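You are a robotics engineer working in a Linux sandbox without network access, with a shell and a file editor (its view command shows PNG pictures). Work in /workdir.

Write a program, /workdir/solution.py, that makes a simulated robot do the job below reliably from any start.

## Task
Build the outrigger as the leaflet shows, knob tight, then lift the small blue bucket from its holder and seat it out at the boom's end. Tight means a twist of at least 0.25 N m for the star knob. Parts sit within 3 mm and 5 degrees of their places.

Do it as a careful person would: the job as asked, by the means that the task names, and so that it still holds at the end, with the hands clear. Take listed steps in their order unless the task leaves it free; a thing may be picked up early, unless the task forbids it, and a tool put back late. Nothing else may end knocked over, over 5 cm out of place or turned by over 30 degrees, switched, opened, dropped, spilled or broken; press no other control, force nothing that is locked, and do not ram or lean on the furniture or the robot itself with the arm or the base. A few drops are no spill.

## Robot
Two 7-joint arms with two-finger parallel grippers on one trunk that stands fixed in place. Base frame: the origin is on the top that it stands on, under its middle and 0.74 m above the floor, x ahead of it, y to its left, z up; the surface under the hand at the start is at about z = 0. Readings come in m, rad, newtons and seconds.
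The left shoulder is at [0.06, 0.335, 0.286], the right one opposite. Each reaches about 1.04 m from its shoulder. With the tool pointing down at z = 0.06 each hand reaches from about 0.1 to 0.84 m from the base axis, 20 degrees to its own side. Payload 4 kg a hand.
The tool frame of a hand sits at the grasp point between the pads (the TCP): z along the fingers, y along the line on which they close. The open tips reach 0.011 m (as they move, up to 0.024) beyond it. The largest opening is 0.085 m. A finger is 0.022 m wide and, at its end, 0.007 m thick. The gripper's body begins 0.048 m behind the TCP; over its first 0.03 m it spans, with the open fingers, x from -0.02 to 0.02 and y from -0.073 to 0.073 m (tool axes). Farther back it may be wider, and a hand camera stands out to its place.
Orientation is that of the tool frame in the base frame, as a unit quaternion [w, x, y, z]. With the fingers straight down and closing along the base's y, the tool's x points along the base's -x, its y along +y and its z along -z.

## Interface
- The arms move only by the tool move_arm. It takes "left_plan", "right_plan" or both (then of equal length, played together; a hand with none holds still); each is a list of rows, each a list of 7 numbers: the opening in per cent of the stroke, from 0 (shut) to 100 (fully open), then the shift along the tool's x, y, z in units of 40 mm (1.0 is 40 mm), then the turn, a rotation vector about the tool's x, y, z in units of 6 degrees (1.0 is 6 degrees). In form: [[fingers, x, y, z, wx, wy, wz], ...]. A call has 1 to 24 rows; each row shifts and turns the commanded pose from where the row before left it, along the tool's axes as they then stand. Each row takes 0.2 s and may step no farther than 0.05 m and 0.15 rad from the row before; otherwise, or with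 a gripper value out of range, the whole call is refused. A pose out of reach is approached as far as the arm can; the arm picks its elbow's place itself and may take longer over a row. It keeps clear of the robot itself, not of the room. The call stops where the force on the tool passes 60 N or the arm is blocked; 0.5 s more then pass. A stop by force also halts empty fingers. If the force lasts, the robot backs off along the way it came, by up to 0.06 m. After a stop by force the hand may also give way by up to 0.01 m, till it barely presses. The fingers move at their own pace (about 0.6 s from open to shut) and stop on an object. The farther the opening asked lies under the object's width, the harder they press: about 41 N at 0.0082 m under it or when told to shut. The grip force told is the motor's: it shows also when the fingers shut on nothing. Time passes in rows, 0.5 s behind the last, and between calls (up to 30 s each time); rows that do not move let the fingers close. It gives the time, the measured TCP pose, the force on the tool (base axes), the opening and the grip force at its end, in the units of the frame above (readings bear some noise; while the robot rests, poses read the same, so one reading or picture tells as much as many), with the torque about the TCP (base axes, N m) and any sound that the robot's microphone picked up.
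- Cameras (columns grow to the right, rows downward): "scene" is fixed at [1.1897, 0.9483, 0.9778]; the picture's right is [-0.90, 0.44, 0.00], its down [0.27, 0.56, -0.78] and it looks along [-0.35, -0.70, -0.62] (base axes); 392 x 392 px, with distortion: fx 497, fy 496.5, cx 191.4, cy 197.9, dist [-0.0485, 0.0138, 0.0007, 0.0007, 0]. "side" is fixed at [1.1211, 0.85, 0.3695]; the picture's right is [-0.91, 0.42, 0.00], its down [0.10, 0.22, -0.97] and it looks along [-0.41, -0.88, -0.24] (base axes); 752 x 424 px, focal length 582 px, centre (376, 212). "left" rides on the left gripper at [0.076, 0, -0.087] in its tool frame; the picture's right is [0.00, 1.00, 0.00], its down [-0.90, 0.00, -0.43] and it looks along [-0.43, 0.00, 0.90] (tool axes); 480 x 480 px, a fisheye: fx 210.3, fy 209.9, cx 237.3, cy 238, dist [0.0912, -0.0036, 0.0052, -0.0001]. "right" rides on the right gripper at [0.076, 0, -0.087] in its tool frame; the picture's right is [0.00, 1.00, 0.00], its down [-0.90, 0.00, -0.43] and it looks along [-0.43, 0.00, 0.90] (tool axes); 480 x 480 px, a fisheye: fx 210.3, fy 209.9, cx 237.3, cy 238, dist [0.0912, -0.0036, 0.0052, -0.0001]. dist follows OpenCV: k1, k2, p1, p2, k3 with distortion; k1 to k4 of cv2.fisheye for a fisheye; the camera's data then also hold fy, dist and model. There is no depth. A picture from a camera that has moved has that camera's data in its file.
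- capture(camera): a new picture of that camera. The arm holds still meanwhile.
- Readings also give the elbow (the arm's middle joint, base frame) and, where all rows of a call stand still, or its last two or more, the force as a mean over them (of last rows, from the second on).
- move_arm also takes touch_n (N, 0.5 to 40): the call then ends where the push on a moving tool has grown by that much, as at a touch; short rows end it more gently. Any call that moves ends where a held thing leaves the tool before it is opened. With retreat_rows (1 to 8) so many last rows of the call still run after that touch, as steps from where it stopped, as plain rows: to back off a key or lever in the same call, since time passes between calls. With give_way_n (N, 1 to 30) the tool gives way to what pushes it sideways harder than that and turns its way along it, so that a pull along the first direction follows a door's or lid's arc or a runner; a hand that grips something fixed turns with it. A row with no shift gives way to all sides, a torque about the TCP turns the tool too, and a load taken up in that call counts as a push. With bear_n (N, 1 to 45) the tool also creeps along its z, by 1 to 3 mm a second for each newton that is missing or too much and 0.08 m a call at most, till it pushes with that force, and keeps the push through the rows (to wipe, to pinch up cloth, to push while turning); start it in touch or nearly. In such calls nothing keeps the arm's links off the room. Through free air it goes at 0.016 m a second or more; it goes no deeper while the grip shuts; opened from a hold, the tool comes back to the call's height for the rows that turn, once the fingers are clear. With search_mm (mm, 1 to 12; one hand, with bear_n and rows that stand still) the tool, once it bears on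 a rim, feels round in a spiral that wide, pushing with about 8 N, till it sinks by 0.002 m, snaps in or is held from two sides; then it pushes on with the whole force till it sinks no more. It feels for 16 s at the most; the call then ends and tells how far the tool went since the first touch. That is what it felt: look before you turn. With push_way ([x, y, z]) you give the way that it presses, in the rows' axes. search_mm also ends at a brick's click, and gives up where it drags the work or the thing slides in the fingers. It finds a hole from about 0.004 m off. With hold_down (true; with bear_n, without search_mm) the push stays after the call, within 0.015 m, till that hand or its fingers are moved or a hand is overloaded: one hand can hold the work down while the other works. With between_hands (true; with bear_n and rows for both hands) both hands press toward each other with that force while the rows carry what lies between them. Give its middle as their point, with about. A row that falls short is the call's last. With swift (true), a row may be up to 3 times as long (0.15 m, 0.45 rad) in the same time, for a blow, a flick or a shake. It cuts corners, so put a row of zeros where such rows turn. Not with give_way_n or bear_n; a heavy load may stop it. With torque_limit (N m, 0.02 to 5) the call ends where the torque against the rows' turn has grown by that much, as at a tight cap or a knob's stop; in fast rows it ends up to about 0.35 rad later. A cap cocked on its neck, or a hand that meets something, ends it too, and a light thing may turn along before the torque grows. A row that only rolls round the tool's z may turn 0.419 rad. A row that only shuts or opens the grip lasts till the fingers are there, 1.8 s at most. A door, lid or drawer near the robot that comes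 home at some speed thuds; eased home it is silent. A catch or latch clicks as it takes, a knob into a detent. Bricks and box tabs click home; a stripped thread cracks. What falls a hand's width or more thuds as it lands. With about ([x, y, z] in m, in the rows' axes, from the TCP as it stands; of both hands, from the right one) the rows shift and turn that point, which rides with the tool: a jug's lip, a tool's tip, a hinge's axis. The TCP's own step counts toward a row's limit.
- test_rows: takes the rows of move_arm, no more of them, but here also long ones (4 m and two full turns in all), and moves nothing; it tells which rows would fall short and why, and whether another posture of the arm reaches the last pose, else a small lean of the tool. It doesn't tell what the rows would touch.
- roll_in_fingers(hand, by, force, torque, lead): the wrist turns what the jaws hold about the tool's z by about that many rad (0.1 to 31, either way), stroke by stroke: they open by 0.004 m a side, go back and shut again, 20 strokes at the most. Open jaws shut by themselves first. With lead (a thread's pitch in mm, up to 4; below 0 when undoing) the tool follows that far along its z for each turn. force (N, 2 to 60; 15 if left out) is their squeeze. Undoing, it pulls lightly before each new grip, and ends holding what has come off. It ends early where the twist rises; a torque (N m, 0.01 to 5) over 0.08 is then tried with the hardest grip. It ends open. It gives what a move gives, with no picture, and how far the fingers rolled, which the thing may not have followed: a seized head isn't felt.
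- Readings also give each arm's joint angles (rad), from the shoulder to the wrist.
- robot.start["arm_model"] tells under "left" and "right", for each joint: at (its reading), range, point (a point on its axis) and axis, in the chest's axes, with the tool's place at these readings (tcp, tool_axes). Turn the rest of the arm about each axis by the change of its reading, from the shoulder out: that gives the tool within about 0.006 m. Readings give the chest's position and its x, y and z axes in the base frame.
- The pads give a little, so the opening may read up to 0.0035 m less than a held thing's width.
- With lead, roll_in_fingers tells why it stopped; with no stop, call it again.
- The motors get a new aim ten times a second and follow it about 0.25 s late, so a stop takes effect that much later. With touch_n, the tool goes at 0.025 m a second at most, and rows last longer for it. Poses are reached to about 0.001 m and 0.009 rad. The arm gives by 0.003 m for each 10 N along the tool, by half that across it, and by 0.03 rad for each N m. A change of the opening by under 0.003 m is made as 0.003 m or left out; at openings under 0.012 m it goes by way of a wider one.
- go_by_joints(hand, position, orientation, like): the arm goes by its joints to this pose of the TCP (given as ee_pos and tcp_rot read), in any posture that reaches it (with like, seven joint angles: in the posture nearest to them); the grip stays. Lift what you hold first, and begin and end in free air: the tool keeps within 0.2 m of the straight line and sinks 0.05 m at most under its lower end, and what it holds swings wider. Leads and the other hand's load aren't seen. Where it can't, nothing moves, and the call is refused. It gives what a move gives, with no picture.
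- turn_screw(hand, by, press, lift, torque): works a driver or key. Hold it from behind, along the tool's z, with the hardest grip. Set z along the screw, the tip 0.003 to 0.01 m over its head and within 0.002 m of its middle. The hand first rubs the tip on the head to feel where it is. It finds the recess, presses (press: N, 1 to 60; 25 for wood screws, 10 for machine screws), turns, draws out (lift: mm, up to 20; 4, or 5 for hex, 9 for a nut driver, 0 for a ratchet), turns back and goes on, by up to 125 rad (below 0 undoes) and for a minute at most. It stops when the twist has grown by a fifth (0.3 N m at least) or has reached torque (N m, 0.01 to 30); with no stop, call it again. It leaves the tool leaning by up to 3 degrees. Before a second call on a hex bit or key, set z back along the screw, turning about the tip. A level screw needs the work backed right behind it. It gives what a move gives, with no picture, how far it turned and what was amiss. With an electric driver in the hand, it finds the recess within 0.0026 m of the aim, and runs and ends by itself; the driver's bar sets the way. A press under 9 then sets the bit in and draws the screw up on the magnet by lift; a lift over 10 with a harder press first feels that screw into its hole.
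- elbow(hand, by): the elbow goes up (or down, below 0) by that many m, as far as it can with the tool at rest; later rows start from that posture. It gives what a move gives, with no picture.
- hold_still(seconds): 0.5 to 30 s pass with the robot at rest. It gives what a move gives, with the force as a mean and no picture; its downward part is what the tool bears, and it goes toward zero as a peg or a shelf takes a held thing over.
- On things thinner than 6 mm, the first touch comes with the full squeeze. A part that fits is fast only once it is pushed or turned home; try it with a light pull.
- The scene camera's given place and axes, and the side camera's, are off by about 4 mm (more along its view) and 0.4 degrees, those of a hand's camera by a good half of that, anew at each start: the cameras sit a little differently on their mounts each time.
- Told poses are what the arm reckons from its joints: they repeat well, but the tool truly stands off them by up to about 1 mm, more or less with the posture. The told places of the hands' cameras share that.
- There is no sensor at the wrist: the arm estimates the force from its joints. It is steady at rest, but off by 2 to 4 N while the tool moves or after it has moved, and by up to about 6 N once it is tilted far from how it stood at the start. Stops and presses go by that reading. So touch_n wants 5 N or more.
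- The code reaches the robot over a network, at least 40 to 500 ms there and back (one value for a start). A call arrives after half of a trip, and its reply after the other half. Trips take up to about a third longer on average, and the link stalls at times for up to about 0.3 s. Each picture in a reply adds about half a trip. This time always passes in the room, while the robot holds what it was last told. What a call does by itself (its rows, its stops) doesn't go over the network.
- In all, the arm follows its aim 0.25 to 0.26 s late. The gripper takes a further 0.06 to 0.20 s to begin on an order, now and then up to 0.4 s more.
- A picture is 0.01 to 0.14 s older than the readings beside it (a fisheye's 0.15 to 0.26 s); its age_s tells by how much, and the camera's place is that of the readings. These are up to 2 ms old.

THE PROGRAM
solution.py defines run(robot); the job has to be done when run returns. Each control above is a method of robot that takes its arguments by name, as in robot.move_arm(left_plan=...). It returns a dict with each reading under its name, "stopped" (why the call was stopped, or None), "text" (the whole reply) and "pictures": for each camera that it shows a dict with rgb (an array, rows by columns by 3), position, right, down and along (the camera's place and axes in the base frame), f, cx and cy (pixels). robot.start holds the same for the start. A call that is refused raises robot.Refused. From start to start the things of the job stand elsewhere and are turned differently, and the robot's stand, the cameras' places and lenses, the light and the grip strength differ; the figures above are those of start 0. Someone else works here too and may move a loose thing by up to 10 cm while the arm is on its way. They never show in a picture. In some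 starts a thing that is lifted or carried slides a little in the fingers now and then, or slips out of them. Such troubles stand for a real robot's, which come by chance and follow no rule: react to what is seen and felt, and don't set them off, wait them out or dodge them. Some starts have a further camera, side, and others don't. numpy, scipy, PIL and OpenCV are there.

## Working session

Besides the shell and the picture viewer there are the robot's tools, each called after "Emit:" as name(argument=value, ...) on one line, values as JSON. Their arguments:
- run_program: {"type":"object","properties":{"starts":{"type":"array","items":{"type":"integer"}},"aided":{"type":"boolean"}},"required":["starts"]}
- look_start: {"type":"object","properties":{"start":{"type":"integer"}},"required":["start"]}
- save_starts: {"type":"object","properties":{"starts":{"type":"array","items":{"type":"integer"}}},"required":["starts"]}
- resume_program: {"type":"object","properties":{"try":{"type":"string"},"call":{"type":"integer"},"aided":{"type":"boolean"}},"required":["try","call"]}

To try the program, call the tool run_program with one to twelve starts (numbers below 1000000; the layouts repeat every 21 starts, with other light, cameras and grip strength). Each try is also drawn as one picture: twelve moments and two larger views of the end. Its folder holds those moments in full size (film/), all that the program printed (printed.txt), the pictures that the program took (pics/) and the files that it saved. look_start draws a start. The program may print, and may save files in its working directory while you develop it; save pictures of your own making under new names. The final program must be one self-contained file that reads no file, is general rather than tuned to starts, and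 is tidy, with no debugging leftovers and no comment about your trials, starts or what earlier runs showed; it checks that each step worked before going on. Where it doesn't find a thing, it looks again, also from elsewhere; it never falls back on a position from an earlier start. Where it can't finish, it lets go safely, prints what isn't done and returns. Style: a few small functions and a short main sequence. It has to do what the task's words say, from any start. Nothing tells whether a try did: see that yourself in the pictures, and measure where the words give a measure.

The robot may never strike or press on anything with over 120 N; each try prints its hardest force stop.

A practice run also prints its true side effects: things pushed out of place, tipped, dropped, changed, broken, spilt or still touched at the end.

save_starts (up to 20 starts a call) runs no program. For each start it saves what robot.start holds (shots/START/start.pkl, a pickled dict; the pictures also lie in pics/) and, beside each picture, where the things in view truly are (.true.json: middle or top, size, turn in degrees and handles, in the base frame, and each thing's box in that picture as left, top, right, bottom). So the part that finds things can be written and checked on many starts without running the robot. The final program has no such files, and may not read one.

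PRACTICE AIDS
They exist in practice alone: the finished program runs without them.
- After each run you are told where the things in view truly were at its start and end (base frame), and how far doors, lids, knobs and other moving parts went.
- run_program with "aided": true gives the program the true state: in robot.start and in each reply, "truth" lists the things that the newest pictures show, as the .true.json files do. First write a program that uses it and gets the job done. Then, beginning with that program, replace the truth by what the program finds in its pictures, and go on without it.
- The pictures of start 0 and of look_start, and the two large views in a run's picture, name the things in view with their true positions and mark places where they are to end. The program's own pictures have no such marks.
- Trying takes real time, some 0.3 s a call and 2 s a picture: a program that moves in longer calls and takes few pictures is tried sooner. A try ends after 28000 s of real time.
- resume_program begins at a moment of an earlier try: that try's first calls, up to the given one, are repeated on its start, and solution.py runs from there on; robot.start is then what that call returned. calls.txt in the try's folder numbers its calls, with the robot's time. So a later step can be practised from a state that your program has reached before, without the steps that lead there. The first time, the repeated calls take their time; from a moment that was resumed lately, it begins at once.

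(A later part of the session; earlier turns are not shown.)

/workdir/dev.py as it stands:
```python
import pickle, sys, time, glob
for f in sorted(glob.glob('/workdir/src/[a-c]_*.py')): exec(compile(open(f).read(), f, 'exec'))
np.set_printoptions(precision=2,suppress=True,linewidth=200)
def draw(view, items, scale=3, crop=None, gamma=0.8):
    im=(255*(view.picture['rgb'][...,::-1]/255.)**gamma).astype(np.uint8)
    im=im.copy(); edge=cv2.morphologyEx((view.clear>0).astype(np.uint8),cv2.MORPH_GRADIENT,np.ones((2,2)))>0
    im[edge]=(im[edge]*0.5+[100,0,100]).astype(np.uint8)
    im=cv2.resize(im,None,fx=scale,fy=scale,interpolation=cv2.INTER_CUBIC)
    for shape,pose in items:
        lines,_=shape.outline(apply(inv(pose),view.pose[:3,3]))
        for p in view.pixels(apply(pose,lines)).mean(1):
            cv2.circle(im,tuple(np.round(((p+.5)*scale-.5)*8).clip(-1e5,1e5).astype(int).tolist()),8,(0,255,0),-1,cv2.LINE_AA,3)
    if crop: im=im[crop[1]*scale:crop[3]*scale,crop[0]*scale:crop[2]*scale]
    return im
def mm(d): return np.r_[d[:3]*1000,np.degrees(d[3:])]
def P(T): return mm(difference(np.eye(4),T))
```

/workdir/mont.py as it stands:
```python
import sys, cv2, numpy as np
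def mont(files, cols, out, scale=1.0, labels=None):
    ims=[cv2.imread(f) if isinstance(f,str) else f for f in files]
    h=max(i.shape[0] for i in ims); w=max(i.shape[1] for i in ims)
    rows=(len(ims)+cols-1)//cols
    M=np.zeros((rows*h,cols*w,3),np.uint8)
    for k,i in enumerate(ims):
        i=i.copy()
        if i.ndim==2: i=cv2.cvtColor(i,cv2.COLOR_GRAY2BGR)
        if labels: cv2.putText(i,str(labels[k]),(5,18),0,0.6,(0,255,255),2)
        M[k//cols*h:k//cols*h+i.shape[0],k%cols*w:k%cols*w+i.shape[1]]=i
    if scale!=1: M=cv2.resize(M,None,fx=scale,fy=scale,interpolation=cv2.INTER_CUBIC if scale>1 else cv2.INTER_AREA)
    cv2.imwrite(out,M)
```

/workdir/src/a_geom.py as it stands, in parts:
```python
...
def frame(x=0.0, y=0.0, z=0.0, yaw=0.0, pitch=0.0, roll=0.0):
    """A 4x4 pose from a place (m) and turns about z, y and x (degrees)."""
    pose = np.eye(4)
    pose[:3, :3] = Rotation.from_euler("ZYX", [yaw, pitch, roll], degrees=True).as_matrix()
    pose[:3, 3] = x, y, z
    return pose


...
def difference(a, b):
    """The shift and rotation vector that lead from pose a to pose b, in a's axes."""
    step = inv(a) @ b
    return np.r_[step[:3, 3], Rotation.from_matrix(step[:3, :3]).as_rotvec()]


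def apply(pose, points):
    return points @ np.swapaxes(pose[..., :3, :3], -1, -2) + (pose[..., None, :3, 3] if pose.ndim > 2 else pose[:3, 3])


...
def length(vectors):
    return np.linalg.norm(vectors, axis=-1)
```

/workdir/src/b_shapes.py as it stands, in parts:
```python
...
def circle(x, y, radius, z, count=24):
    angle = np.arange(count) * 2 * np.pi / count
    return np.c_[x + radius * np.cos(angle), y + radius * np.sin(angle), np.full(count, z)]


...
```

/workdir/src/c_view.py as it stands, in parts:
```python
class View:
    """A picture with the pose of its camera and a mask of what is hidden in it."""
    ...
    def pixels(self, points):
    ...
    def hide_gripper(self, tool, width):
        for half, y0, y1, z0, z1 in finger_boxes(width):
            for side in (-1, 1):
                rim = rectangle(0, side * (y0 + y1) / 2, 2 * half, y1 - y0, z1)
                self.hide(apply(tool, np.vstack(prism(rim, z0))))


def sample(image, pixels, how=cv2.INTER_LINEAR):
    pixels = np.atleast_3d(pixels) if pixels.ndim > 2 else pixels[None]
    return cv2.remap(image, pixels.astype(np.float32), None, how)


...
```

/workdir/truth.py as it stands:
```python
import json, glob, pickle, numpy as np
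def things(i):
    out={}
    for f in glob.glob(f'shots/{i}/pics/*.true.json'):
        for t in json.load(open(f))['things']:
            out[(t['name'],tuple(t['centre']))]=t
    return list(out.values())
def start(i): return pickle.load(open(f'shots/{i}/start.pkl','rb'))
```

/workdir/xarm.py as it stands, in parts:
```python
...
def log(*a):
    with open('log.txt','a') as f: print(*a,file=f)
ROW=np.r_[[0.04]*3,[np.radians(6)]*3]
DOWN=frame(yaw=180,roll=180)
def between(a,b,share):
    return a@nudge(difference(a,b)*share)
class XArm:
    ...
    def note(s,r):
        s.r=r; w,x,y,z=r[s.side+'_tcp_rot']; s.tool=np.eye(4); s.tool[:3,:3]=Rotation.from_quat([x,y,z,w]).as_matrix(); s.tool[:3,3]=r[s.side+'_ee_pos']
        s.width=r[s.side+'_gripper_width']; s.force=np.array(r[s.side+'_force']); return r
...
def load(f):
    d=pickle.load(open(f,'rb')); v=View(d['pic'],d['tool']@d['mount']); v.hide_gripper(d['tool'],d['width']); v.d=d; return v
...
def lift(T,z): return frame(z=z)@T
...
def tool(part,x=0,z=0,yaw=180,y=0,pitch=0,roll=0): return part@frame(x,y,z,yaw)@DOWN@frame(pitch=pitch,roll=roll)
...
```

View /workdir/v/a.png

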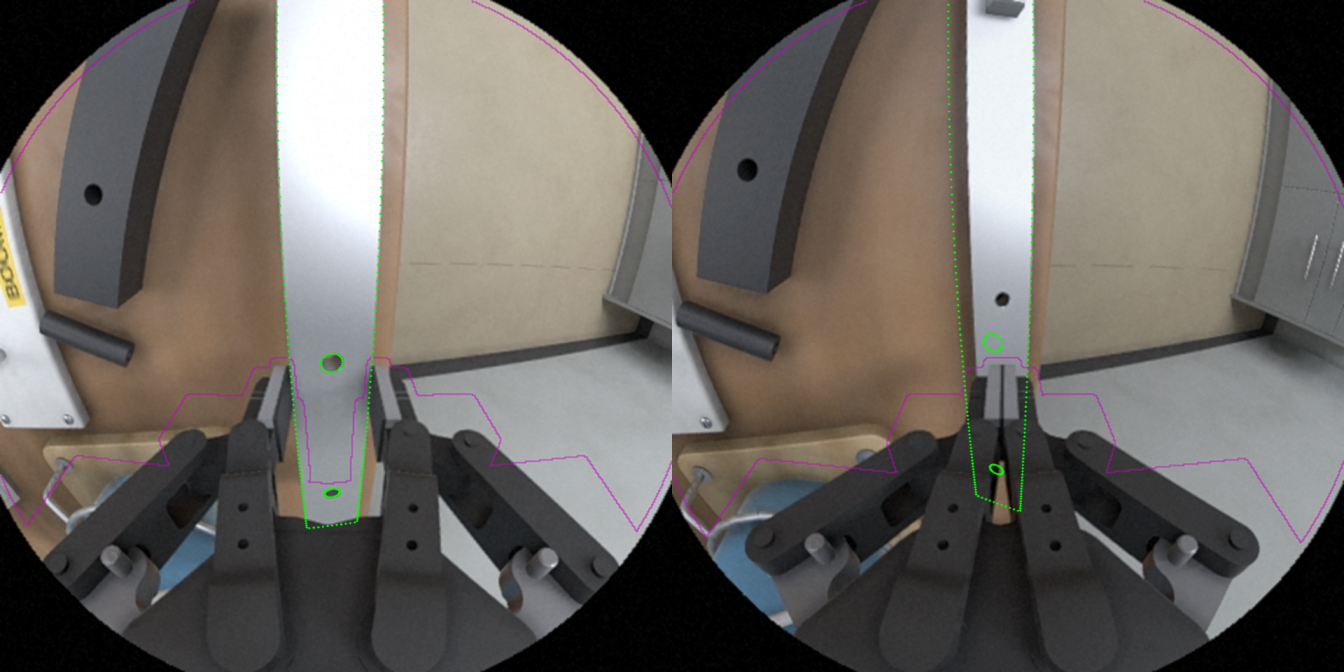

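```bash
cd /workdir && cat > solution.py <<'E'
import sys; sys.path.insert(0, '/workdir')
from xarm import *
def run(robot):
    a = XArm(robot, 'left', 100)
    rng=np.random.default_rng(1)
    aim=a.tool.copy(); out=[]
    def go(T,step=0.04,extra=0,**how):
        nonlocal aim
        d=difference(aim,T); n=int(max(1,np.ceil(length(d[:3])/step),np.ceil(length(d[3:])/0.13)))
        ps=[between(aim,T,k/n) for k in range(1,n+1)]
        rows=[[100,*(difference(p,q)/ROW)] for p,q in zip([aim]+ps,ps)]+[[100,0,0,0,0,0,0]]*extra
        for k in range(0,len(rows),24): a.rows(rows[k:k+24],**how)
        aim=T; return np.r_[(a.tool[:3,3]-T[:3,3])*1000,np.degrees(Rotation.from_matrix(a.tool[:3,:3]@T[:3,:3].T).as_rotvec())]
    for base in (frame(.55,.3,.3,0),frame(.55,.3,.15,90),frame(.75,.3,.13,150)):
        go(base@DOWN); a.note(robot.elbow(hand='left',by=0.1))
        for mode in ('fast','slow','touch'):
            for k in range(5):
                T=frame(*rng.normal(0,0.008,3))@base@DOWN
                e=go(lift(T,0.03)); e1=go(T,step=0.04 if mode=='fast' else 0.006,**(dict(touch_n=12) if mode=='touch' else {})); e2=go(T,extra=2)
                log(mode,e,e1,e2-e1,a.r['stopped'])
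E
```

```text
(no output)
```

Emit:
run_program(starts=[6,0], aided=true)

```text
start 6: the program ran to its end; ended at 162 s after 141 calls; force stops 0; side effects: none; picture: runs/016_start6/film.png
truly, at the start (base frame, m): riser block middle [0.732, -0.142, 0.016], turned 71.0 degrees; boom middle [0.817, -0.232, 0.013], turned 91.0 degrees; carrier cross middle [0.601, 0.186, 0.024], turned 51.0 degrees; small bucket middle [0.677, -0.428, 0.082], turned 92.0 degrees; guide sleeve middle [0.676, -0.262, 0.008], turned 63.0 degrees; guide sleeve middle [0.548, -0.037, 0.029], turned -43.0 degrees; guide sleeve middle [0.762, 0.26, 0.039], turned -37.0 degrees; guide sleeve middle [0.727, 0.349, 0.029], turned 134.0 degrees; star knob middle [0.834, -0.527, 0.009], turned 153.0 degrees; outrigger leaflet middle [0.408, -0.222, 0.133], turned 89.0 degrees; small bucket handle middle [0.732, -0.426, 0.109], turned to -25.0 degrees (shut -25.0, open 205.0); calculator middle [0.31, 0.35, 0.01], turned 104.0 degrees; small bucket holder middle [0.677, -0.428, 0.03], turned 92.0 degrees; peg strip middle [0.771, 0.167, 0.013], turned 84.0 degrees
truly, at the end (base frame, m): riser block middle [0.732, -0.142, 0.016], turned 71.0 degrees; boom middle [0.817, -0.232, 0.013], turned 91.0 degrees; carrier cross middle [0.601, 0.186, 0.024], turned 51.0 degrees; small bucket middle [0.677, -0.428, 0.082], turned 92.0 degrees; guide sleeve middle [0.676, -0.262, 0.008], turned 63.0 degrees; guide sleeve middle [0.548, -0.037, 0.029], turned -43.0 degrees; guide sleeve middle [0.762, 0.26, 0.039], turned -37.0 degrees; guide sleeve middle [0.727, 0.349, 0.029], turned 134.0 degrees; star knob middle [0.834, -0.527, 0.009], turned 153.0 degrees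; peg strip middle [0.771, 0.167, 0.013], turned 84.0 degrees; outrigger leaflet middle [0.408, -0.222, 0.133], turned 89.0 degrees; small bucket handle middle [0.732, -0.426, 0.109], turned to -25.0 degrees (shut -25.0, open 205.0); small bucket holder middle [0.677, -0.428, 0.03], turned 92.0 degrees
truly, parts that move: small bucket handle turns from -25 (shut) to 205 (open) degrees: -25 at the start, -25 to -25 on the way, -25 at the end

start 0: the program ran to its end; ended at 180 s after 141 calls; force stops 0; side effects: none; picture: runs/016_start0/film.png
truly, at the start (base frame, m): riser block middle [0.528, -0.121, 0.016], turned 89.0 degrees; boom middle [0.755, -0.159, 0.013], turned 93.0 degrees; carrier cross middle [0.529, 0.314, 0.024], turned -159.0 degrees; small bucket middle [0.596, -0.473, 0.082], turned 93.0 degrees; guide sleeve middle [0.854, -0.022, 0.029], turned -43.0 degrees; guide sleeve middle [0.843, 0.149, 0.029], turned -10.0 degrees; guide sleeve middle [0.691, 0.119, 0.029], turned -63.0 degrees; guide sleeve middle [0.708, 0.253, 0.029], turned -96.0 degrees; star knob middle [0.773, -0.427, 0.009], turned -78.0 degrees; outrigger leaflet middle [0.356, -0.217, 0.133], turned 99.0 degrees; small bucket handle middle [0.65, -0.47, 0.109], turned to -25.0 degrees (shut -25.0, open 205.0); small bucket holder middle [0.596, -0.473, 0.03], turned 93.0 degrees; calculator middle [0.31, 0.35, 0.01], turned 104.0 degrees
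truly, at the end (base frame, m): riser block middle [0.528, -0.121, 0.016], turned 89.0 degrees; boom middle [0.755, -0.159, 0.013], turned 93.0 degrees; carrier cross middle [0.529, 0.314, 0.024], turned -159.0 degrees; small bucket middle [0.596, -0.473, 0.082], turned 93.0 degrees; guide sleeve middle [0.854, -0.022, 0.029], turned -43.0 degrees; guide sleeve middle [0.843, 0.149, 0.029], turned -10.0 degrees; guide sleeve middle [0.691, 0.119, 0.029], turned -63.0 degrees; guide sleeve middle [0.708, 0.253, 0.029], turned -96.0 degrees; star knob middle [0.773, -0.427, 0.009], turned -78.0 degrees; peg strip middle [0.78, 0.16, 0.013], turned 90.0 degrees; outrigger leaflet middle [0.356, -0.217, 0.133], turned 99.0 degrees; small bucket handle middle [0.65, -0.47, 0.109], turned to -25.0 degrees (shut -25.0, open 205.0); small bucket holder middle [0.596, -0.473, 0.03], turned 93.0 degrees
truly, parts that move: small bucket handle turns from -25 (shut) to 205 (open) degrees: -25 at the start, -25 to -25 on the way, -25 at the end
```

```bash
cd /workdir/runs; ls -d 01[6-9]*; cat 01[67]_start6/log.txt | cut -c1-150; echo; cat 01[67]_start0/log.txt | cut -c1-150 | sed -n '1~2p'
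```

```text
016_start0
016_start6
fast [-0.26  0.13  0.76 -0.   -0.11  0.  ] [ 0.14 -0.17  0.26 -0.    0.    0.  ] [-0.1  0.1  0.1  0.   0.   0. ] None
fast [-0.07  0.76  0.73 -0.   -0.11  0.  ] [-0.07  0.36  0.83 -0.    0.    0.  ] [ 0.1  0.1 -0.7  0.   0.   0. ] None
fast [-0.3   0.05  0.38 -0.    0.    0.  ] [-0.2  -0.15 -0.62 -0.    0.    0.  ] [0.1 0.  0.3 0.  0.  0. ] None
fast [-0.25 -0.03  0.03 -0.   -0.11  0.  ] [ 0.35  0.07  0.53 -0.    0.    0.  ] [-0.2  0.1 -0.3  0.   0.   0. ] None
fast [-0.51  0.2   0.06 -0.    0.    0.  ] [ 0.39  0.3   0.76 -0.    0.    0.  ] [-0.4 -0.1 -0.1  0.   0.   0. ] None
slow [-0.09  0.48  0.64 -0.    0.    0.  ] [ 0.01  0.38 -0.16 -0.    0.    0.  ] [ 0.1 -0.2  0.3  0.   0.   0. ] None
slow [-0.24  0.36  0.13 -0.   -0.23  0.  ] [ 0.46  0.26 -0.17 -0.    0.    0.  ] [-0.1 -0.1  0.5  0.   0.   0. ] None
slow [-0.2   0.05  0.65 -0.   -0.11  0.  ] [-0.3   0.25  0.05 -0.    0.    0.  ] [-0.1 -0.1  0.   0.   0.   0. ] None
slow [-0.61  0.01 -0.    0.11 -0.11  0.  ] [ 0.09  0.11 -0.   -0.    0.11  0.  ] [ 0.    0.    0.2  -0.   -0.11 -0.  ] None
slow [-0.52  0.29  0.26 -0.    0.    0.  ] [-0.02  0.09 -0.14 -0.    0.11  0.  ] [ 0.1   0.    0.2  -0.   -0.11 -0.  ] None
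touch [ 0.16 -0.   -0.58 -0.    0.    0.  ] [ 0.26  0.2   0.12 -0.    0.    0.  ] [0. 0. 0. 0. 0. 0.] None
touch [-0.14  0.43  1.1  -0.11 -0.11  0.  ] [-0.24  0.43 -0.3  -0.    0.11  0.  ] [ 0.2  -0.2   0.4  -0.   -0.11 -0.  ] None
touch [-0.29 -0.22  0.66  0.11 -0.11  0.  ] [ 0.01  0.18 -0.14 -0.    0.    0.  ] [0.  0.  0.3 0.  0.  0. ] None
touch [-0.37  0.32  0.37 -0.   -0.11  0.  ] [ 0.03 -0.28 -0.53 -0.    0.    0.  ] [0.  0.  0.5 0.  0.  0. ] None
touch [-0.02  0.56 -0.01 -0.   -0.11  0.  ] [-0.02  0.26  0.09 -0.    0.    0.  ] [ 0.1 -0.1  0.3  0.   0.   0. ] None
fast [-0.56  0.02 -0.05 -0.16 -0.    0.  ] [-0.46  0.22  0.15 -0.08  0.08  0.  ] [-0.1   0.    0.2  -0.08 -0.08  0.  ] None
fast [-0.05  0.67  0.23 -0.16 -0.    0.  ] [ 0.35  0.27 -0.17 -0.08  0.08  0.  ] [-0.5  -0.1  -0.1  -0.08 -0.08  0.  ] None
fast [-0.35  0.15 -0.09 -0.16 -0.    0.  ] [-0.55  0.45 -0.59 -0.08  0.08  0.  ] [ 0.4  -0.1   0.5  -0.08 -0.08  0.  ] None
fast [-0.43 -0.23  0.48 -0.16 -0.    0.  ] [ 0.37  0.27  0.08 -0.16 -0.    0.  ] [-0.3  0.1  0.1  0.   0.   0. ] None
fast [-0.34 -0.21  0.31 -0.16 -0.    0.  ] [ 0.46  0.69  0.01 -0.08  0.08  0.  ] [ 0.   -0.3  -0.1  -0.08 -0.08  0.  ] None
slow [-0.23  1.02  0.06 -0.24 -0.08 -0.08] [ 0.07  0.62 -0.64 -0.08  0.08  0.  ] [ 0.2  -0.2   0.6  -0.08 -0.08  0.  ] None
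slow [-0.34 -0.2   0.13 -0.24 -0.08  0.  ] [-0.54  0.5  -0.77 -0.08  0.08  0.  ] [ 0.5   0.    0.6  -0.08 -0.08  0.  ] None
slow [-0.28  0.42  0.39 -0.16 -0.    0.  ] [-0.28  0.92 -0.71 -0.08  0.08  0.  ] [ 0.2  -0.5   0.5  -0.08 -0.08  0.  ] None
slow [-0.14  0.9  -0.12 -0.16 -0.    0.  ] [-0.24  0.6  -0.02 -0.08  0.08  0.  ] [ 0.1   0.    0.5  -0.08 -0.08  0.  ] None
slow [-0.21  0.58 -0.03 -0.24 -0.08  0.  ] [ 0.39  0.88 -0.13 -0.08  0.08  0.  ] [ 0.    0.    0.1  -0.08 -0.08  0.  ] None
touch [-0.07 -0.14 -0.35 -0.08  0.08  0.  ] [ 0.43  0.46 -0.45 -0.08  0.08  0.  ] [ 0.    0.1   0.5  -0.08 -0.08  0.  ] None
touch [ 0.38  0.57  0.3  -0.08 -0.08  0.  ] [ 0.28  0.67 -0.4  -0.08  0.08  0.  ] [ 0.2   0.    0.5  -0.08 -0.08  0.  ] None
touch [-0.25  0.85 -0.24 -0.16 -0.    0.  ] [ 0.35  0.25 -0.84 -0.08  0.08  0.  ] [ 0.3   0.1   0.4  -0.08 -0.08  0.  ] None
touch [ 0.23 -0.24 -0.08 -0.16 -0.    0.  ] [ 0.03  0.56 -0.68 -0.08  0.08  0.  ] [ 0.    0.    0.5  -0.08 -0.08  0.  ] None
touch [ 0.51  0.24  0.15 -0.08 -0.08  0.  ] [ 0.11  0.74 -0.65 -0.08  0.08  0.  ] [ 0.2  -0.1   0.4  -0.08 -0.08  0.  ] None
fast [-0.31  0.25 -0.64 -0.19  0.17 -0.13] [-0.71  0.35  0.76 -0.03 -0.11 -0.13] [ 0.2  0.1 -0.4  0.   0.   0. ] None
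fast [-0.63  0.15 -0.09 -0.03 -0.11 -0.13] [ 0.17  0.45  1.81 -0.06 -0.22 -0.13] [-0.5   0.1  -1.8   0.03  0.11 -0.  ] None
fast [-0.49  0.64 -0.6   0.   -0.   -0.13] [ 0.41  0.64  2.3  -0.09 -0.33 -0.13] [-1.    0.1  -2.    0.06  0.22 -0.  ] None
fast [-0.26  1.21  0.3   0.08 -0.14 -0.02] [-0.26  0.01  2.8  -0.06 -0.22 -0.13] [-0.4   0.6  -1.9   0.03  0.11 -0.  ] None
fast [-0.4   0.45 -0.05 -0.03 -0.11 -0.13] [-0.4   0.55  0.35 -0.03 -0.11 -0.13] [0.1 0.1 0.3 0.  0.  0. ] None
slow [-0.86 -0.19 -1.49  0.03  0.11 -0.13] [-0.06  0.31  0.01 -0.03 -0.11 -0.13] [0.1 0.2 0.6 0.  0.  0. ] None
slow [ 0.37  0.89  0.81  0.08 -0.14 -0.02] [-0.63  0.89  0.01 -0.03 -0.11 -0.13] [ 0.1 -0.2  0.3  0.   0.   0. ] None
slow [-0.65 -0.07 -0.12 -0.03 -0.11 -0.13] [-0.15  0.03  0.58 -0.03 -0.11 -0.13] [0.1 0.2 0.5 0.  0.  0. ] None
slow [-0.27  1.09 -0.38 -0.03 -0.11 -0.13] [-0.17  0.49  0.32 -0.03 -0.11 -0.13] [0.1 0.1 0.3 0.  0.  0. ] None
slow [-0.86  1.07  0.07  0.08 -0.14 -0.02] [-0.46  0.47 -0.73  0.   -0.   -0.13] [ 0.    0.3   0.9  -0.03 -0.11  0.  ] None
touch [-0.29  1.4  -0.27  0.   -0.   -0.02] [-0.19  0.1  -0.07 -0.03 -0.11 -0.13] [0.1 0.2 0.5 0.  0.  0. ] None
touch [-0.04 -0.08  0.71 -0.17 -0.19 -0.13] [-0.54  0.12  0.31 -0.03 -0.11 -0.13] [0.2 0.4 0.5 0.  0.  0. ] None
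touch [ 0.21  1.09 -0.37 -0.03 -0.11 -0.13] [-0.49  0.69  0.83 -0.03 -0.11 -0.13] [ 0.   0.  -0.2  0.   0.   0. ] None
touch [-0.45  0.58 -0.36  0.   -0.   -0.13] [ 0.05  0.18  1.14 -0.03 -0.11 -0.13] [-0.1  0.1 -0.4  0.   0.   0. ] None
touch [-0.46  1.08  0.41 -0.03 -0.11 -0.13] [-0.16 -0.12  0.61 -0.03 -0.11 -0.13] [ 0.   0.3 -0.1  0.   0.   0. ] None

fast [-0.56  0.13 -0.24 -0.    0.11  0.11] [-0.36  0.03  0.46 -0.   -0.    0.11] [ 0.3  0.  -0.5  0.   0.   0. ] None
fast [-0.    0.45 -0.12 -0.   -0.    0.11] [-0.1   0.15  0.28  0.11  0.11  0.11] [ 0.    0.   -0.1  -0.11 -0.11  0.  ] None
fast [-0.11  0.7   0.16 -0.   -0.    0.11] [ 0.69  0.3  -0.14 -0.    0.11  0.11] [-0.2   0.    0.2  -0.   -0.11  0.  ] None
slow [-0.24  0.06 -0.07 -0.   -0.11  0.11] [ 0.16 -0.14 -0.27 -0.    0.11  0.11] [-0.1  -0.1   0.5  -0.   -0.11  0.  ] None
slow [-0.61  0.51 -0.    0.11 -0.    0.11] [-0.51 -0.19 -0.2  -0.    0.11  0.11] [ 0.    0.    0.4  -0.   -0.11  0.  ] None
touch [-0.14  0.2  -0.28 -0.    0.11  0.11] [ 0.56 -0.    0.12 -0.    0.11  0.11] [-0.1   0.    0.4  -0.   -0.11  0.  ] None
touch [ 0.41 -0.12 -0.04  0.11 -0.11  0.11] [-0.09 -0.22 -0.14 -0.    0.11  0.11] [ 0.1   0.    0.5  -0.   -0.11  0.  ] None
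touch [-0.22  0.16  0.79 -0.   -0.    0.11] [ 0.18  0.26  0.09 -0.    0.11  0.11] [ 0.    0.    0.3  -0.   -0.11  0.  ] None
fast [-0.05  0.97 -0.47 -0.   -0.16 -0.16] [ 0.25  0.57 -0.37  0.    0.16 -0.16] [-0.1   0.    0.3  -0.   -0.16 -0.  ] None
fast [ 0.37  0.37 -0.02 -0.   -0.   -0.16] [-0.03 -0.03  0.18 -0.   -0.   -0.16] [-0.3  0.6 -0.6  0.   0.   0. ] None
slow [ 0.37  0.82  0.16 -0.08 -0.08 -0.16] [-0.23  0.32 -0.44 -0.   -0.   -0.16] [ 0.1 -0.1  0.3  0.   0.   0. ] None
slow [-0.48  0.82 -0.21 -0.   -0.   -0.16] [ 0.42  0.32 -0.61 -0.   -0.   -0.16] [-0.2  0.   0.1  0.   0.   0. ] None
slow [-0.31  0.68  0.27 -0.   -0.16 -0.16] [-0.41  0.78 -0.63 -0.   -0.   -0.16] [ 0.1 -0.1  0.4  0.   0.   0. ] None
touch [ 0.28 -0.03 -0.4  -0.   -0.16 -0.16] [-0.02 -0.03 -0.5   0.    0.16 -0.16] [ 0.3   0.1   0.5  -0.   -0.16 -0.  ] None
touch [ 0.23  0.26  0.52 -0.08 -0.08 -0.16] [ 0.03  1.16 -0.58 -0.   -0.   -0.16] [-0.1 -0.1  0.4  0.   0.   0. ] None
fast [-0.21  0.35  0.36 -0.17 -0.19 -0.02] [-0.31  0.95 -0.14 -0.03 -0.11 -0.13] [0.  0.  0.2 0.  0.  0. ] None
fast [-0.09  0.34 -0.1  -0.03 -0.11 -0.13] [ 0.51 -0.36  2.2  -0.2  -0.3  -0.13] [-0.6   1.   -2.4   0.17  0.19  0.11] None
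fast [-0.2   0.55 -0.15 -0.03 -0.11 -0.13] [ 0.6   0.35  0.45 -0.03 -0.11 -0.13] [-0.1   0.    0.1  -0.   -0.    0.11] None
slow [-0.23  0.99  0.61 -0.06 -0.22 -0.13] [-0.63  0.39  0.01 -0.03 -0.11 -0.13] [ 0.1   0.1   0.5  -0.   -0.    0.11] None
slow [-0.17  0.29  0.02 -0.03 -0.11 -0.02] [-0.47  0.79  0.02 -0.14 -0.08 -0.13] [ 0.1   0.1   0.5   0.11 -0.03  0.11] None
touch [-0.49  0.5  -0.07 -0.03 -0.11 -0.02] [-0.59  0.6   0.33 -0.03 -0.11 -0.13] [0.1 0.  0.2 0.  0.  0. ] None
touch [-0.89  0.69 -0.17 -0.03 -0.11 -0.02] [-0.39  0.69  0.43 -0.03 -0.11 -0.02] [ 0.   0.  -0.1  0.   0.   0. ] None
touch [-0.16  0.18 -0.09 -0.03 -0.11 -0.13] [ 0.14  0.68 -0.09 -0.03 -0.11 -0.13] [ 0.    0.2   0.5  -0.   -0.    0.11] None
```

```bash
cd /workdir && ls runs/015_start6/*.pkl; cat > t8.py <<'E'
from xarm import *
from mont import mont
ims=[]
for f in sorted(glob.glob('runs/015_start6/shot*boom.pkl'))[1:3]:
    v=load(f); print(f,[t['centre'] for t in v.d['truth'] if t['name']=='boom'])
    ims.append(draw(v,[(SHAPES['boom'],frame(.8156,-.2323,0,90.3))],2))
mont(ims,2,'v/a.png',0.7)
E
python t8.py
```

```text
runs/015_start6/shot_right00_boom.pkl
runs/015_start6/shot_right01_held.pkl
runs/015_start6/shot_right02_boomagain.pkl
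runs/015_start6/shot_right03_boom.pkl
runs/015_start6/shot_right04_boom.pkl
runs/015_start6/shot_right05_held.pkl
runs/015_start6/shot_right06_boomagain.pkl
runs/015_start6/shot_right07_boom.pkl
runs/015_start6/shot_right03_boom.pkl [[0.816, -0.233, 0.013]]
runs/015_start6/shot_right04_boom.pkl [[0.816, -0.233, 0.013]]
```

View /workdir/v/a.png

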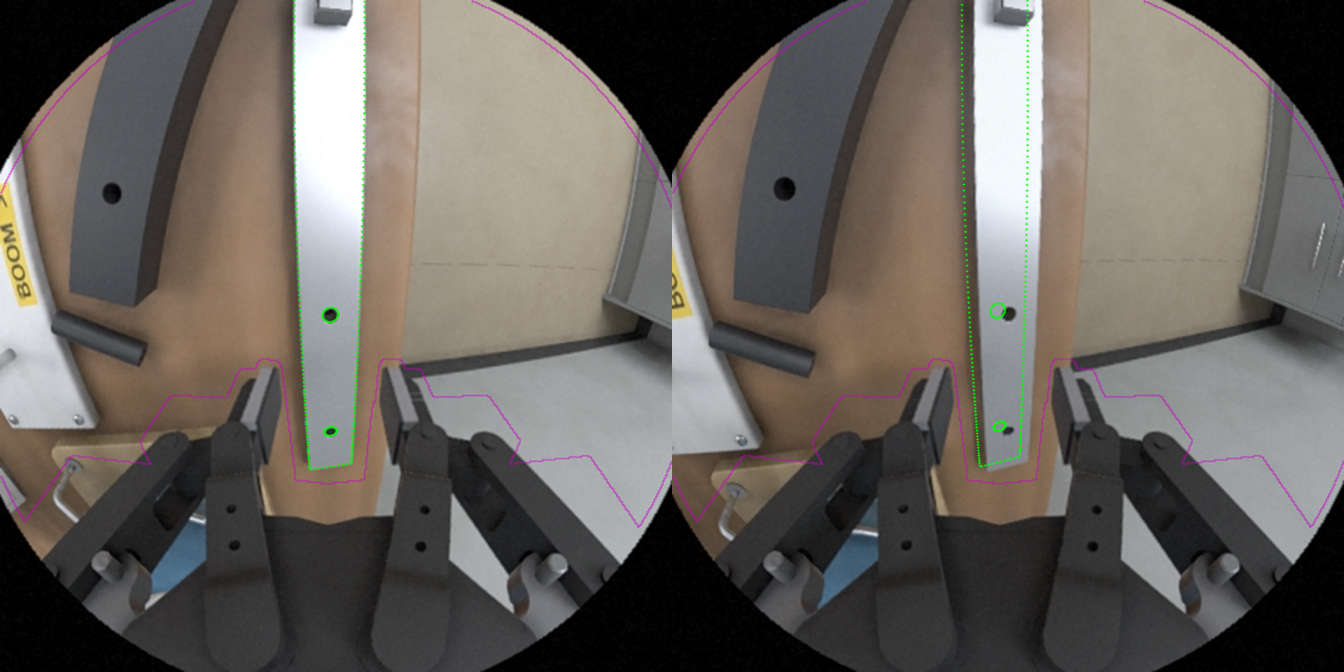

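```bash
cd /workdir && cat > t10.py <<'E'
from dev import *
from truth import *
import collections
MN=pickle.load(open('mounts.pkl','rb'))
def toolof(r,side):
    w,x,y,z=r[side+'_tcp_rot']; T=np.eye(4); T[:3,:3]=Rotation.from_quat([x,y,z,w]).as_matrix(); T[:3,3]=r[side+'_ee_pos']; return T
def views(i):
    s=start(i); out={}
    for k,p in s['pictures'].items():
        if k in('left','right'):
            T=toolof(s,k); v=View(p,T@MN[str(i),k]); v.hide_gripper(T,0.085)
        else: v=View(p)
        out[k]=v
    return out
if __name__=='__main__':
  from mont import mont
  ims=[]
  g=np.stack(np.meshgrid(np.arange(-.3,1.0,.004),np.arange(-1,.7,.004),[0.],indexing='ij'),-1)[::-1,::-1,0]
  for i in (1,2,6,9,10,14,8):
    for k,v in views(i).items():
        px=v.pixels(g); im=sample(v.rgb,px)*(sample(v.clear,px)>0.99)[...,None]
        ims.append(im[...,::-1].astype(np.uint8))
  mont(ims,4,'v/a.png',0.85)
E
python t10.py
```

```text
(no output)
```

View /workdir/v/a.png

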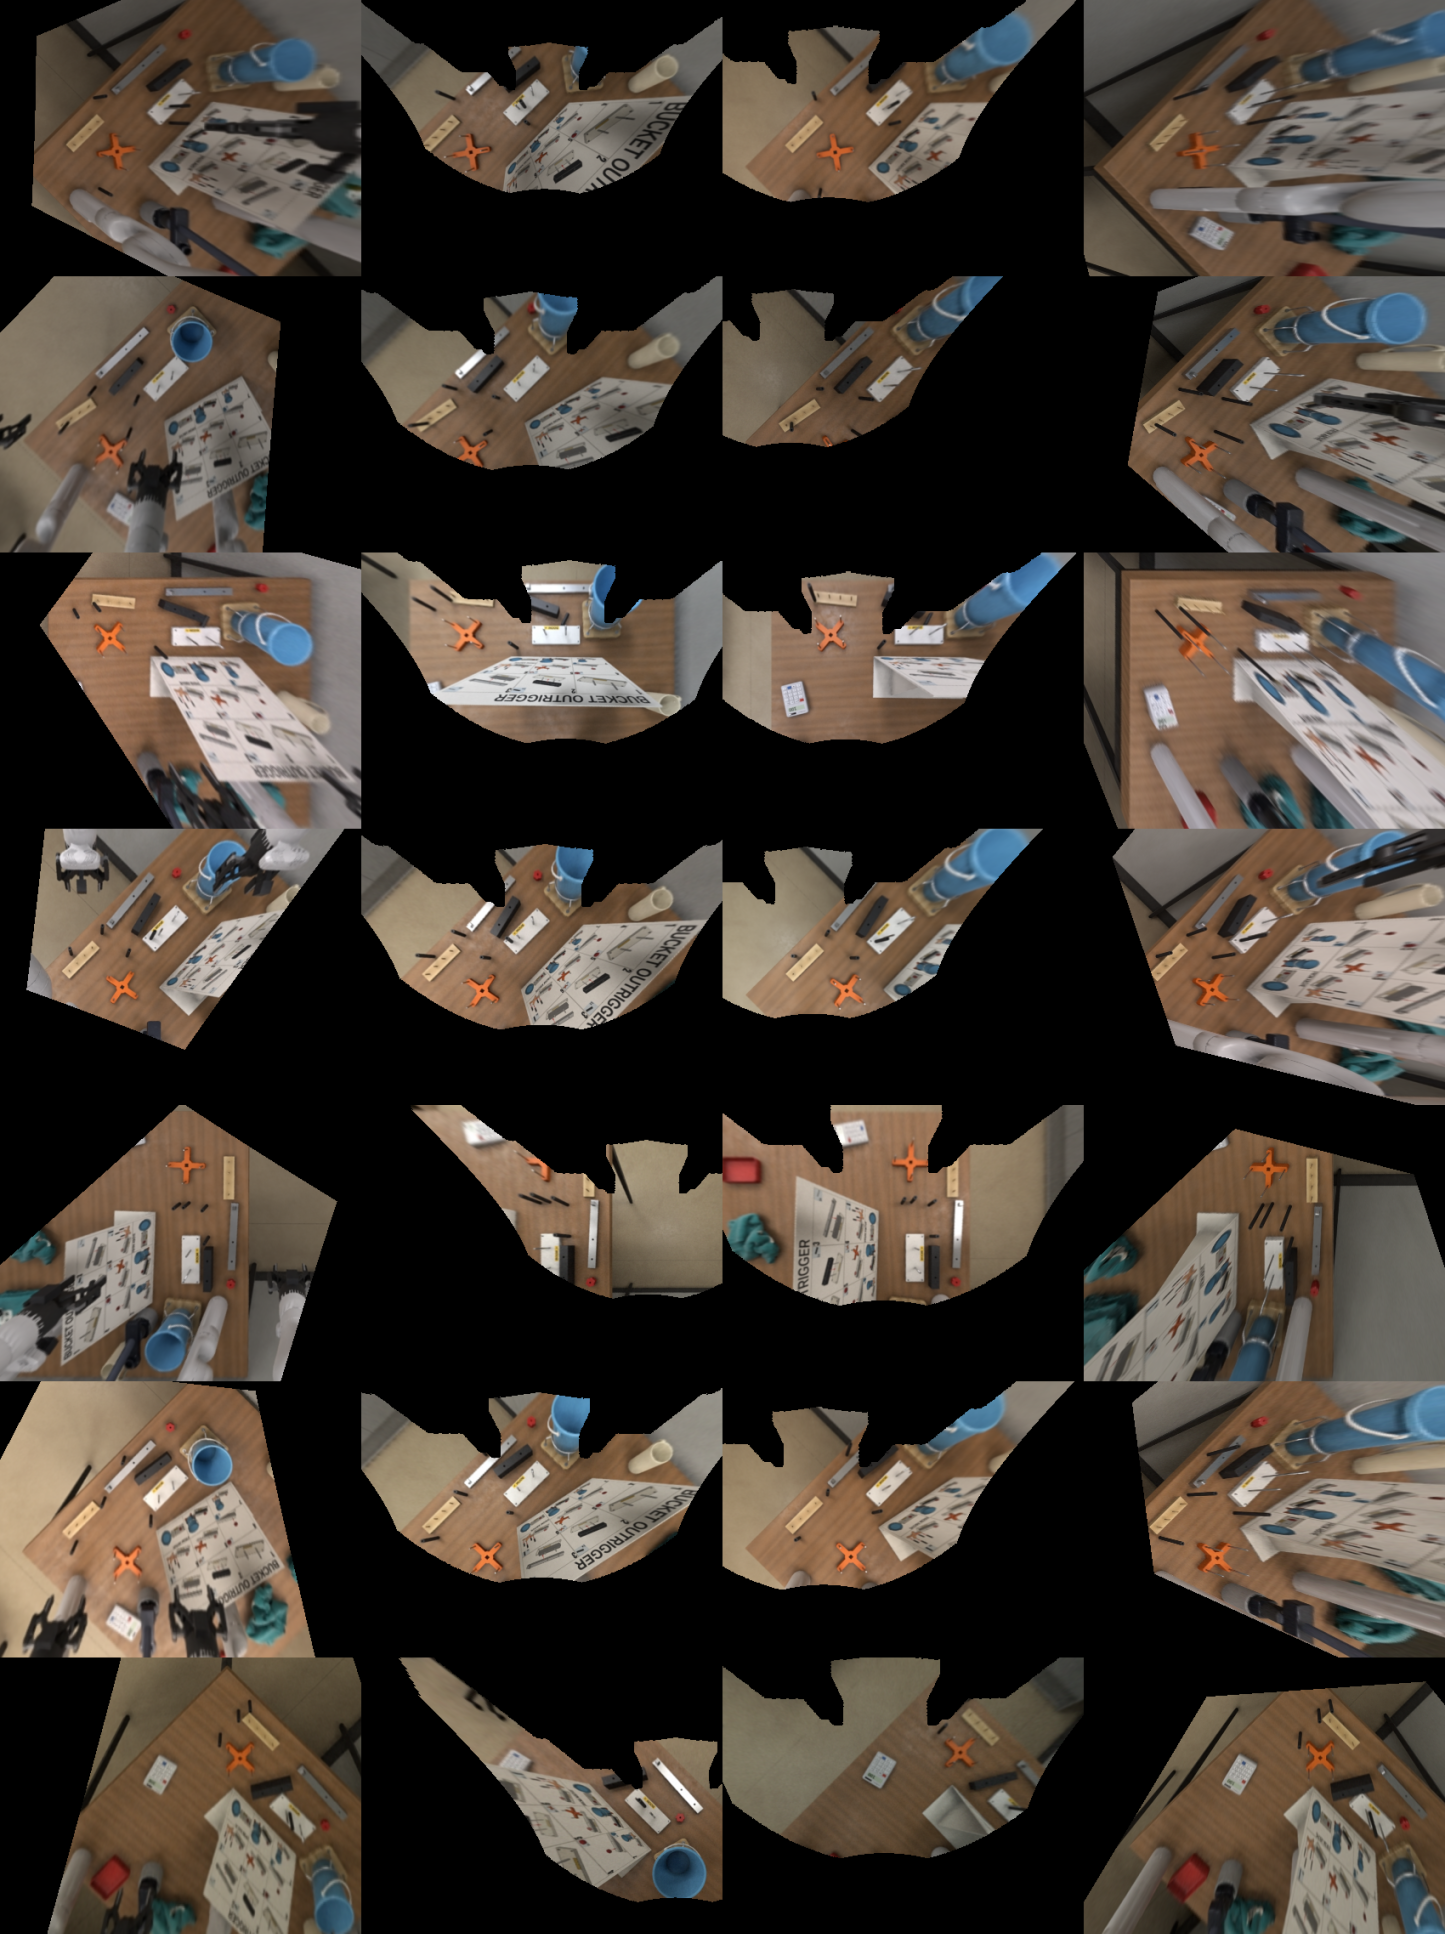

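```bash
cd /workdir && cat > t11.py <<'E'
from t10 import *
import matplotlib
E
python t11.py 2>&1 | tail -1; cat > t11.py <<'E'
from t10 import *
np.set_printoptions(precision=2,suppress=True)
D=collections.defaultdict(list); tabs=[]
def feat(rgb):
    l=np.log(rgb+2); return np.stack([l[...,1],l[...,0]-l[...,1],l[...,2]-l[...,1]],-1)
for i in range(40):
    T=things(i)
    P_={t['name']:frame(*t['centre'][:2],t.get('foot_top_z',[0])[0],t.get('yaw',0)) for t in T}
    pts={'riser':apply(P_['riser block'],np.array([[x,0,.032] for x in(-.075,-.02,0,.02,.075)])),
         'boom':apply(P_['boom'],np.array([[x,0,.012] for x in(-.14,-.07,0.01,.05,.1)])),
         'knob':apply(P_['star knob'],circle(0,0,.011,.018,4)),
         'cross':apply(P_['carrier cross'],circle(0,0,.04,.014,4)),
         'bucket':apply(P_['small bucket'],circle(0,0,.05,.136,8)),
         'sleeve':np.array([t['centre'] for t in T if t['name']=='guide sleeve'])}
    if 'peg strip' in P_: pts['strip']=apply(P_['peg strip'],np.array([[x,0,.01] for x in(-.09,-.05,0,.05,.09)]))
    tab=np.vstack([apply(P_['carrier cross'],circle(0,0,.075,0,8)[1::2]),apply(P_['carrier cross'],circle(0,0,.12,0,16)),apply(P_['riser block'],circle(0,0,.11,0,16)),apply(P_['star knob'],circle(0,0,.05,0,8))])
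    for k,v in views(i).items():
        F=feat(v.rgb)
        def get(p):
            px=v.pixels(p); ok=sample(v.clear,px)[0]>.99; return sample(F,px)[0][ok]
        t=get(tab); t=t[t[:,1]>0.12]
        if len(t)<8: continue
        t0=np.median(t,0); tabs.append(np.r_[t0,k in('left','right')]); D['table'].append(t-t0)
        if k in('left','right'):
            for n,p in pts.items(): D[n].append(get(p)-t0)
tabs=np.array(tabs)
for h in (0,1): print('table',h,np.percentile(tabs[tabs[:,3]==h,:3],[0,5,50,95,100],axis=0).T)
for n,d in D.items():
    d=np.vstack(d); print(n,len(d),np.percentile(d,[5,15,50,85,95],axis=0).T.tolist().__repr__().replace('0000000','')[:0],*[str(x) for x in np.percentile(d,[5,15,50,85,95],axis=0).T])
E
python t11.py
```

```text
ModuleNotFoundError: No module named 'matplotlib'
table 0 [[ 4.17  4.24  4.44  4.65  4.73]
 [ 0.19  0.23  0.29  0.34  0.37]
 [-0.45 -0.4  -0.33 -0.24 -0.21]]
table 1 [[ 4.18  4.3   4.52  4.78  4.93]
 [ 0.16  0.2   0.26  0.33  0.35]
 [-0.37 -0.35 -0.29 -0.22 -0.14]]
table 5387  [-0.39 -0.22  0.    0.1   0.17] [-0.06 -0.02  0.    0.02  0.04] [-0.07 -0.04  0.    0.04  0.09]
riser 334  [-0.91 -0.83 -0.58 -0.24 -0.15] [-0.29 -0.28 -0.25 -0.23 -0.22] [0.25 0.26 0.28 0.32 0.33]
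boom 298  [0.15 0.21 0.48 0.93 1.05] [-0.29 -0.28 -0.26 -0.24 -0.22] [0.22 0.25 0.27 0.3  0.32]
knob 200  [-0.94 -0.84 -0.71 -0.53 -0.11] [0.3  0.64 0.84 0.99 1.02] [0.07 0.11 0.18 0.22 0.25]
cross 277  [0.04 0.06 0.11 0.16 0.19] [0.3  0.34 0.39 0.41 0.42] [-0.48 -0.42 -0.35 -0.26 -0.21]
bucket 218  [-0.72 -0.34  0.09  0.25  0.33] [-0.94 -0.87 -0.81 -0.78 -0.74] [0.5  0.53 0.57 0.61 0.63]
sleeve 266  [-1.71 -1.58 -1.37 -1.07 -0.8 ] [-0.23 -0.18 -0.08  0.01  0.06] [-0.09 -0.02  0.12  0.21  0.28]
strip 241  [0.31 0.41 0.52 0.59 0.63] [-0.12 -0.12 -0.1  -0.09 -0.07] [-0.06 -0.04 -0.01  0.02  0.04]
```

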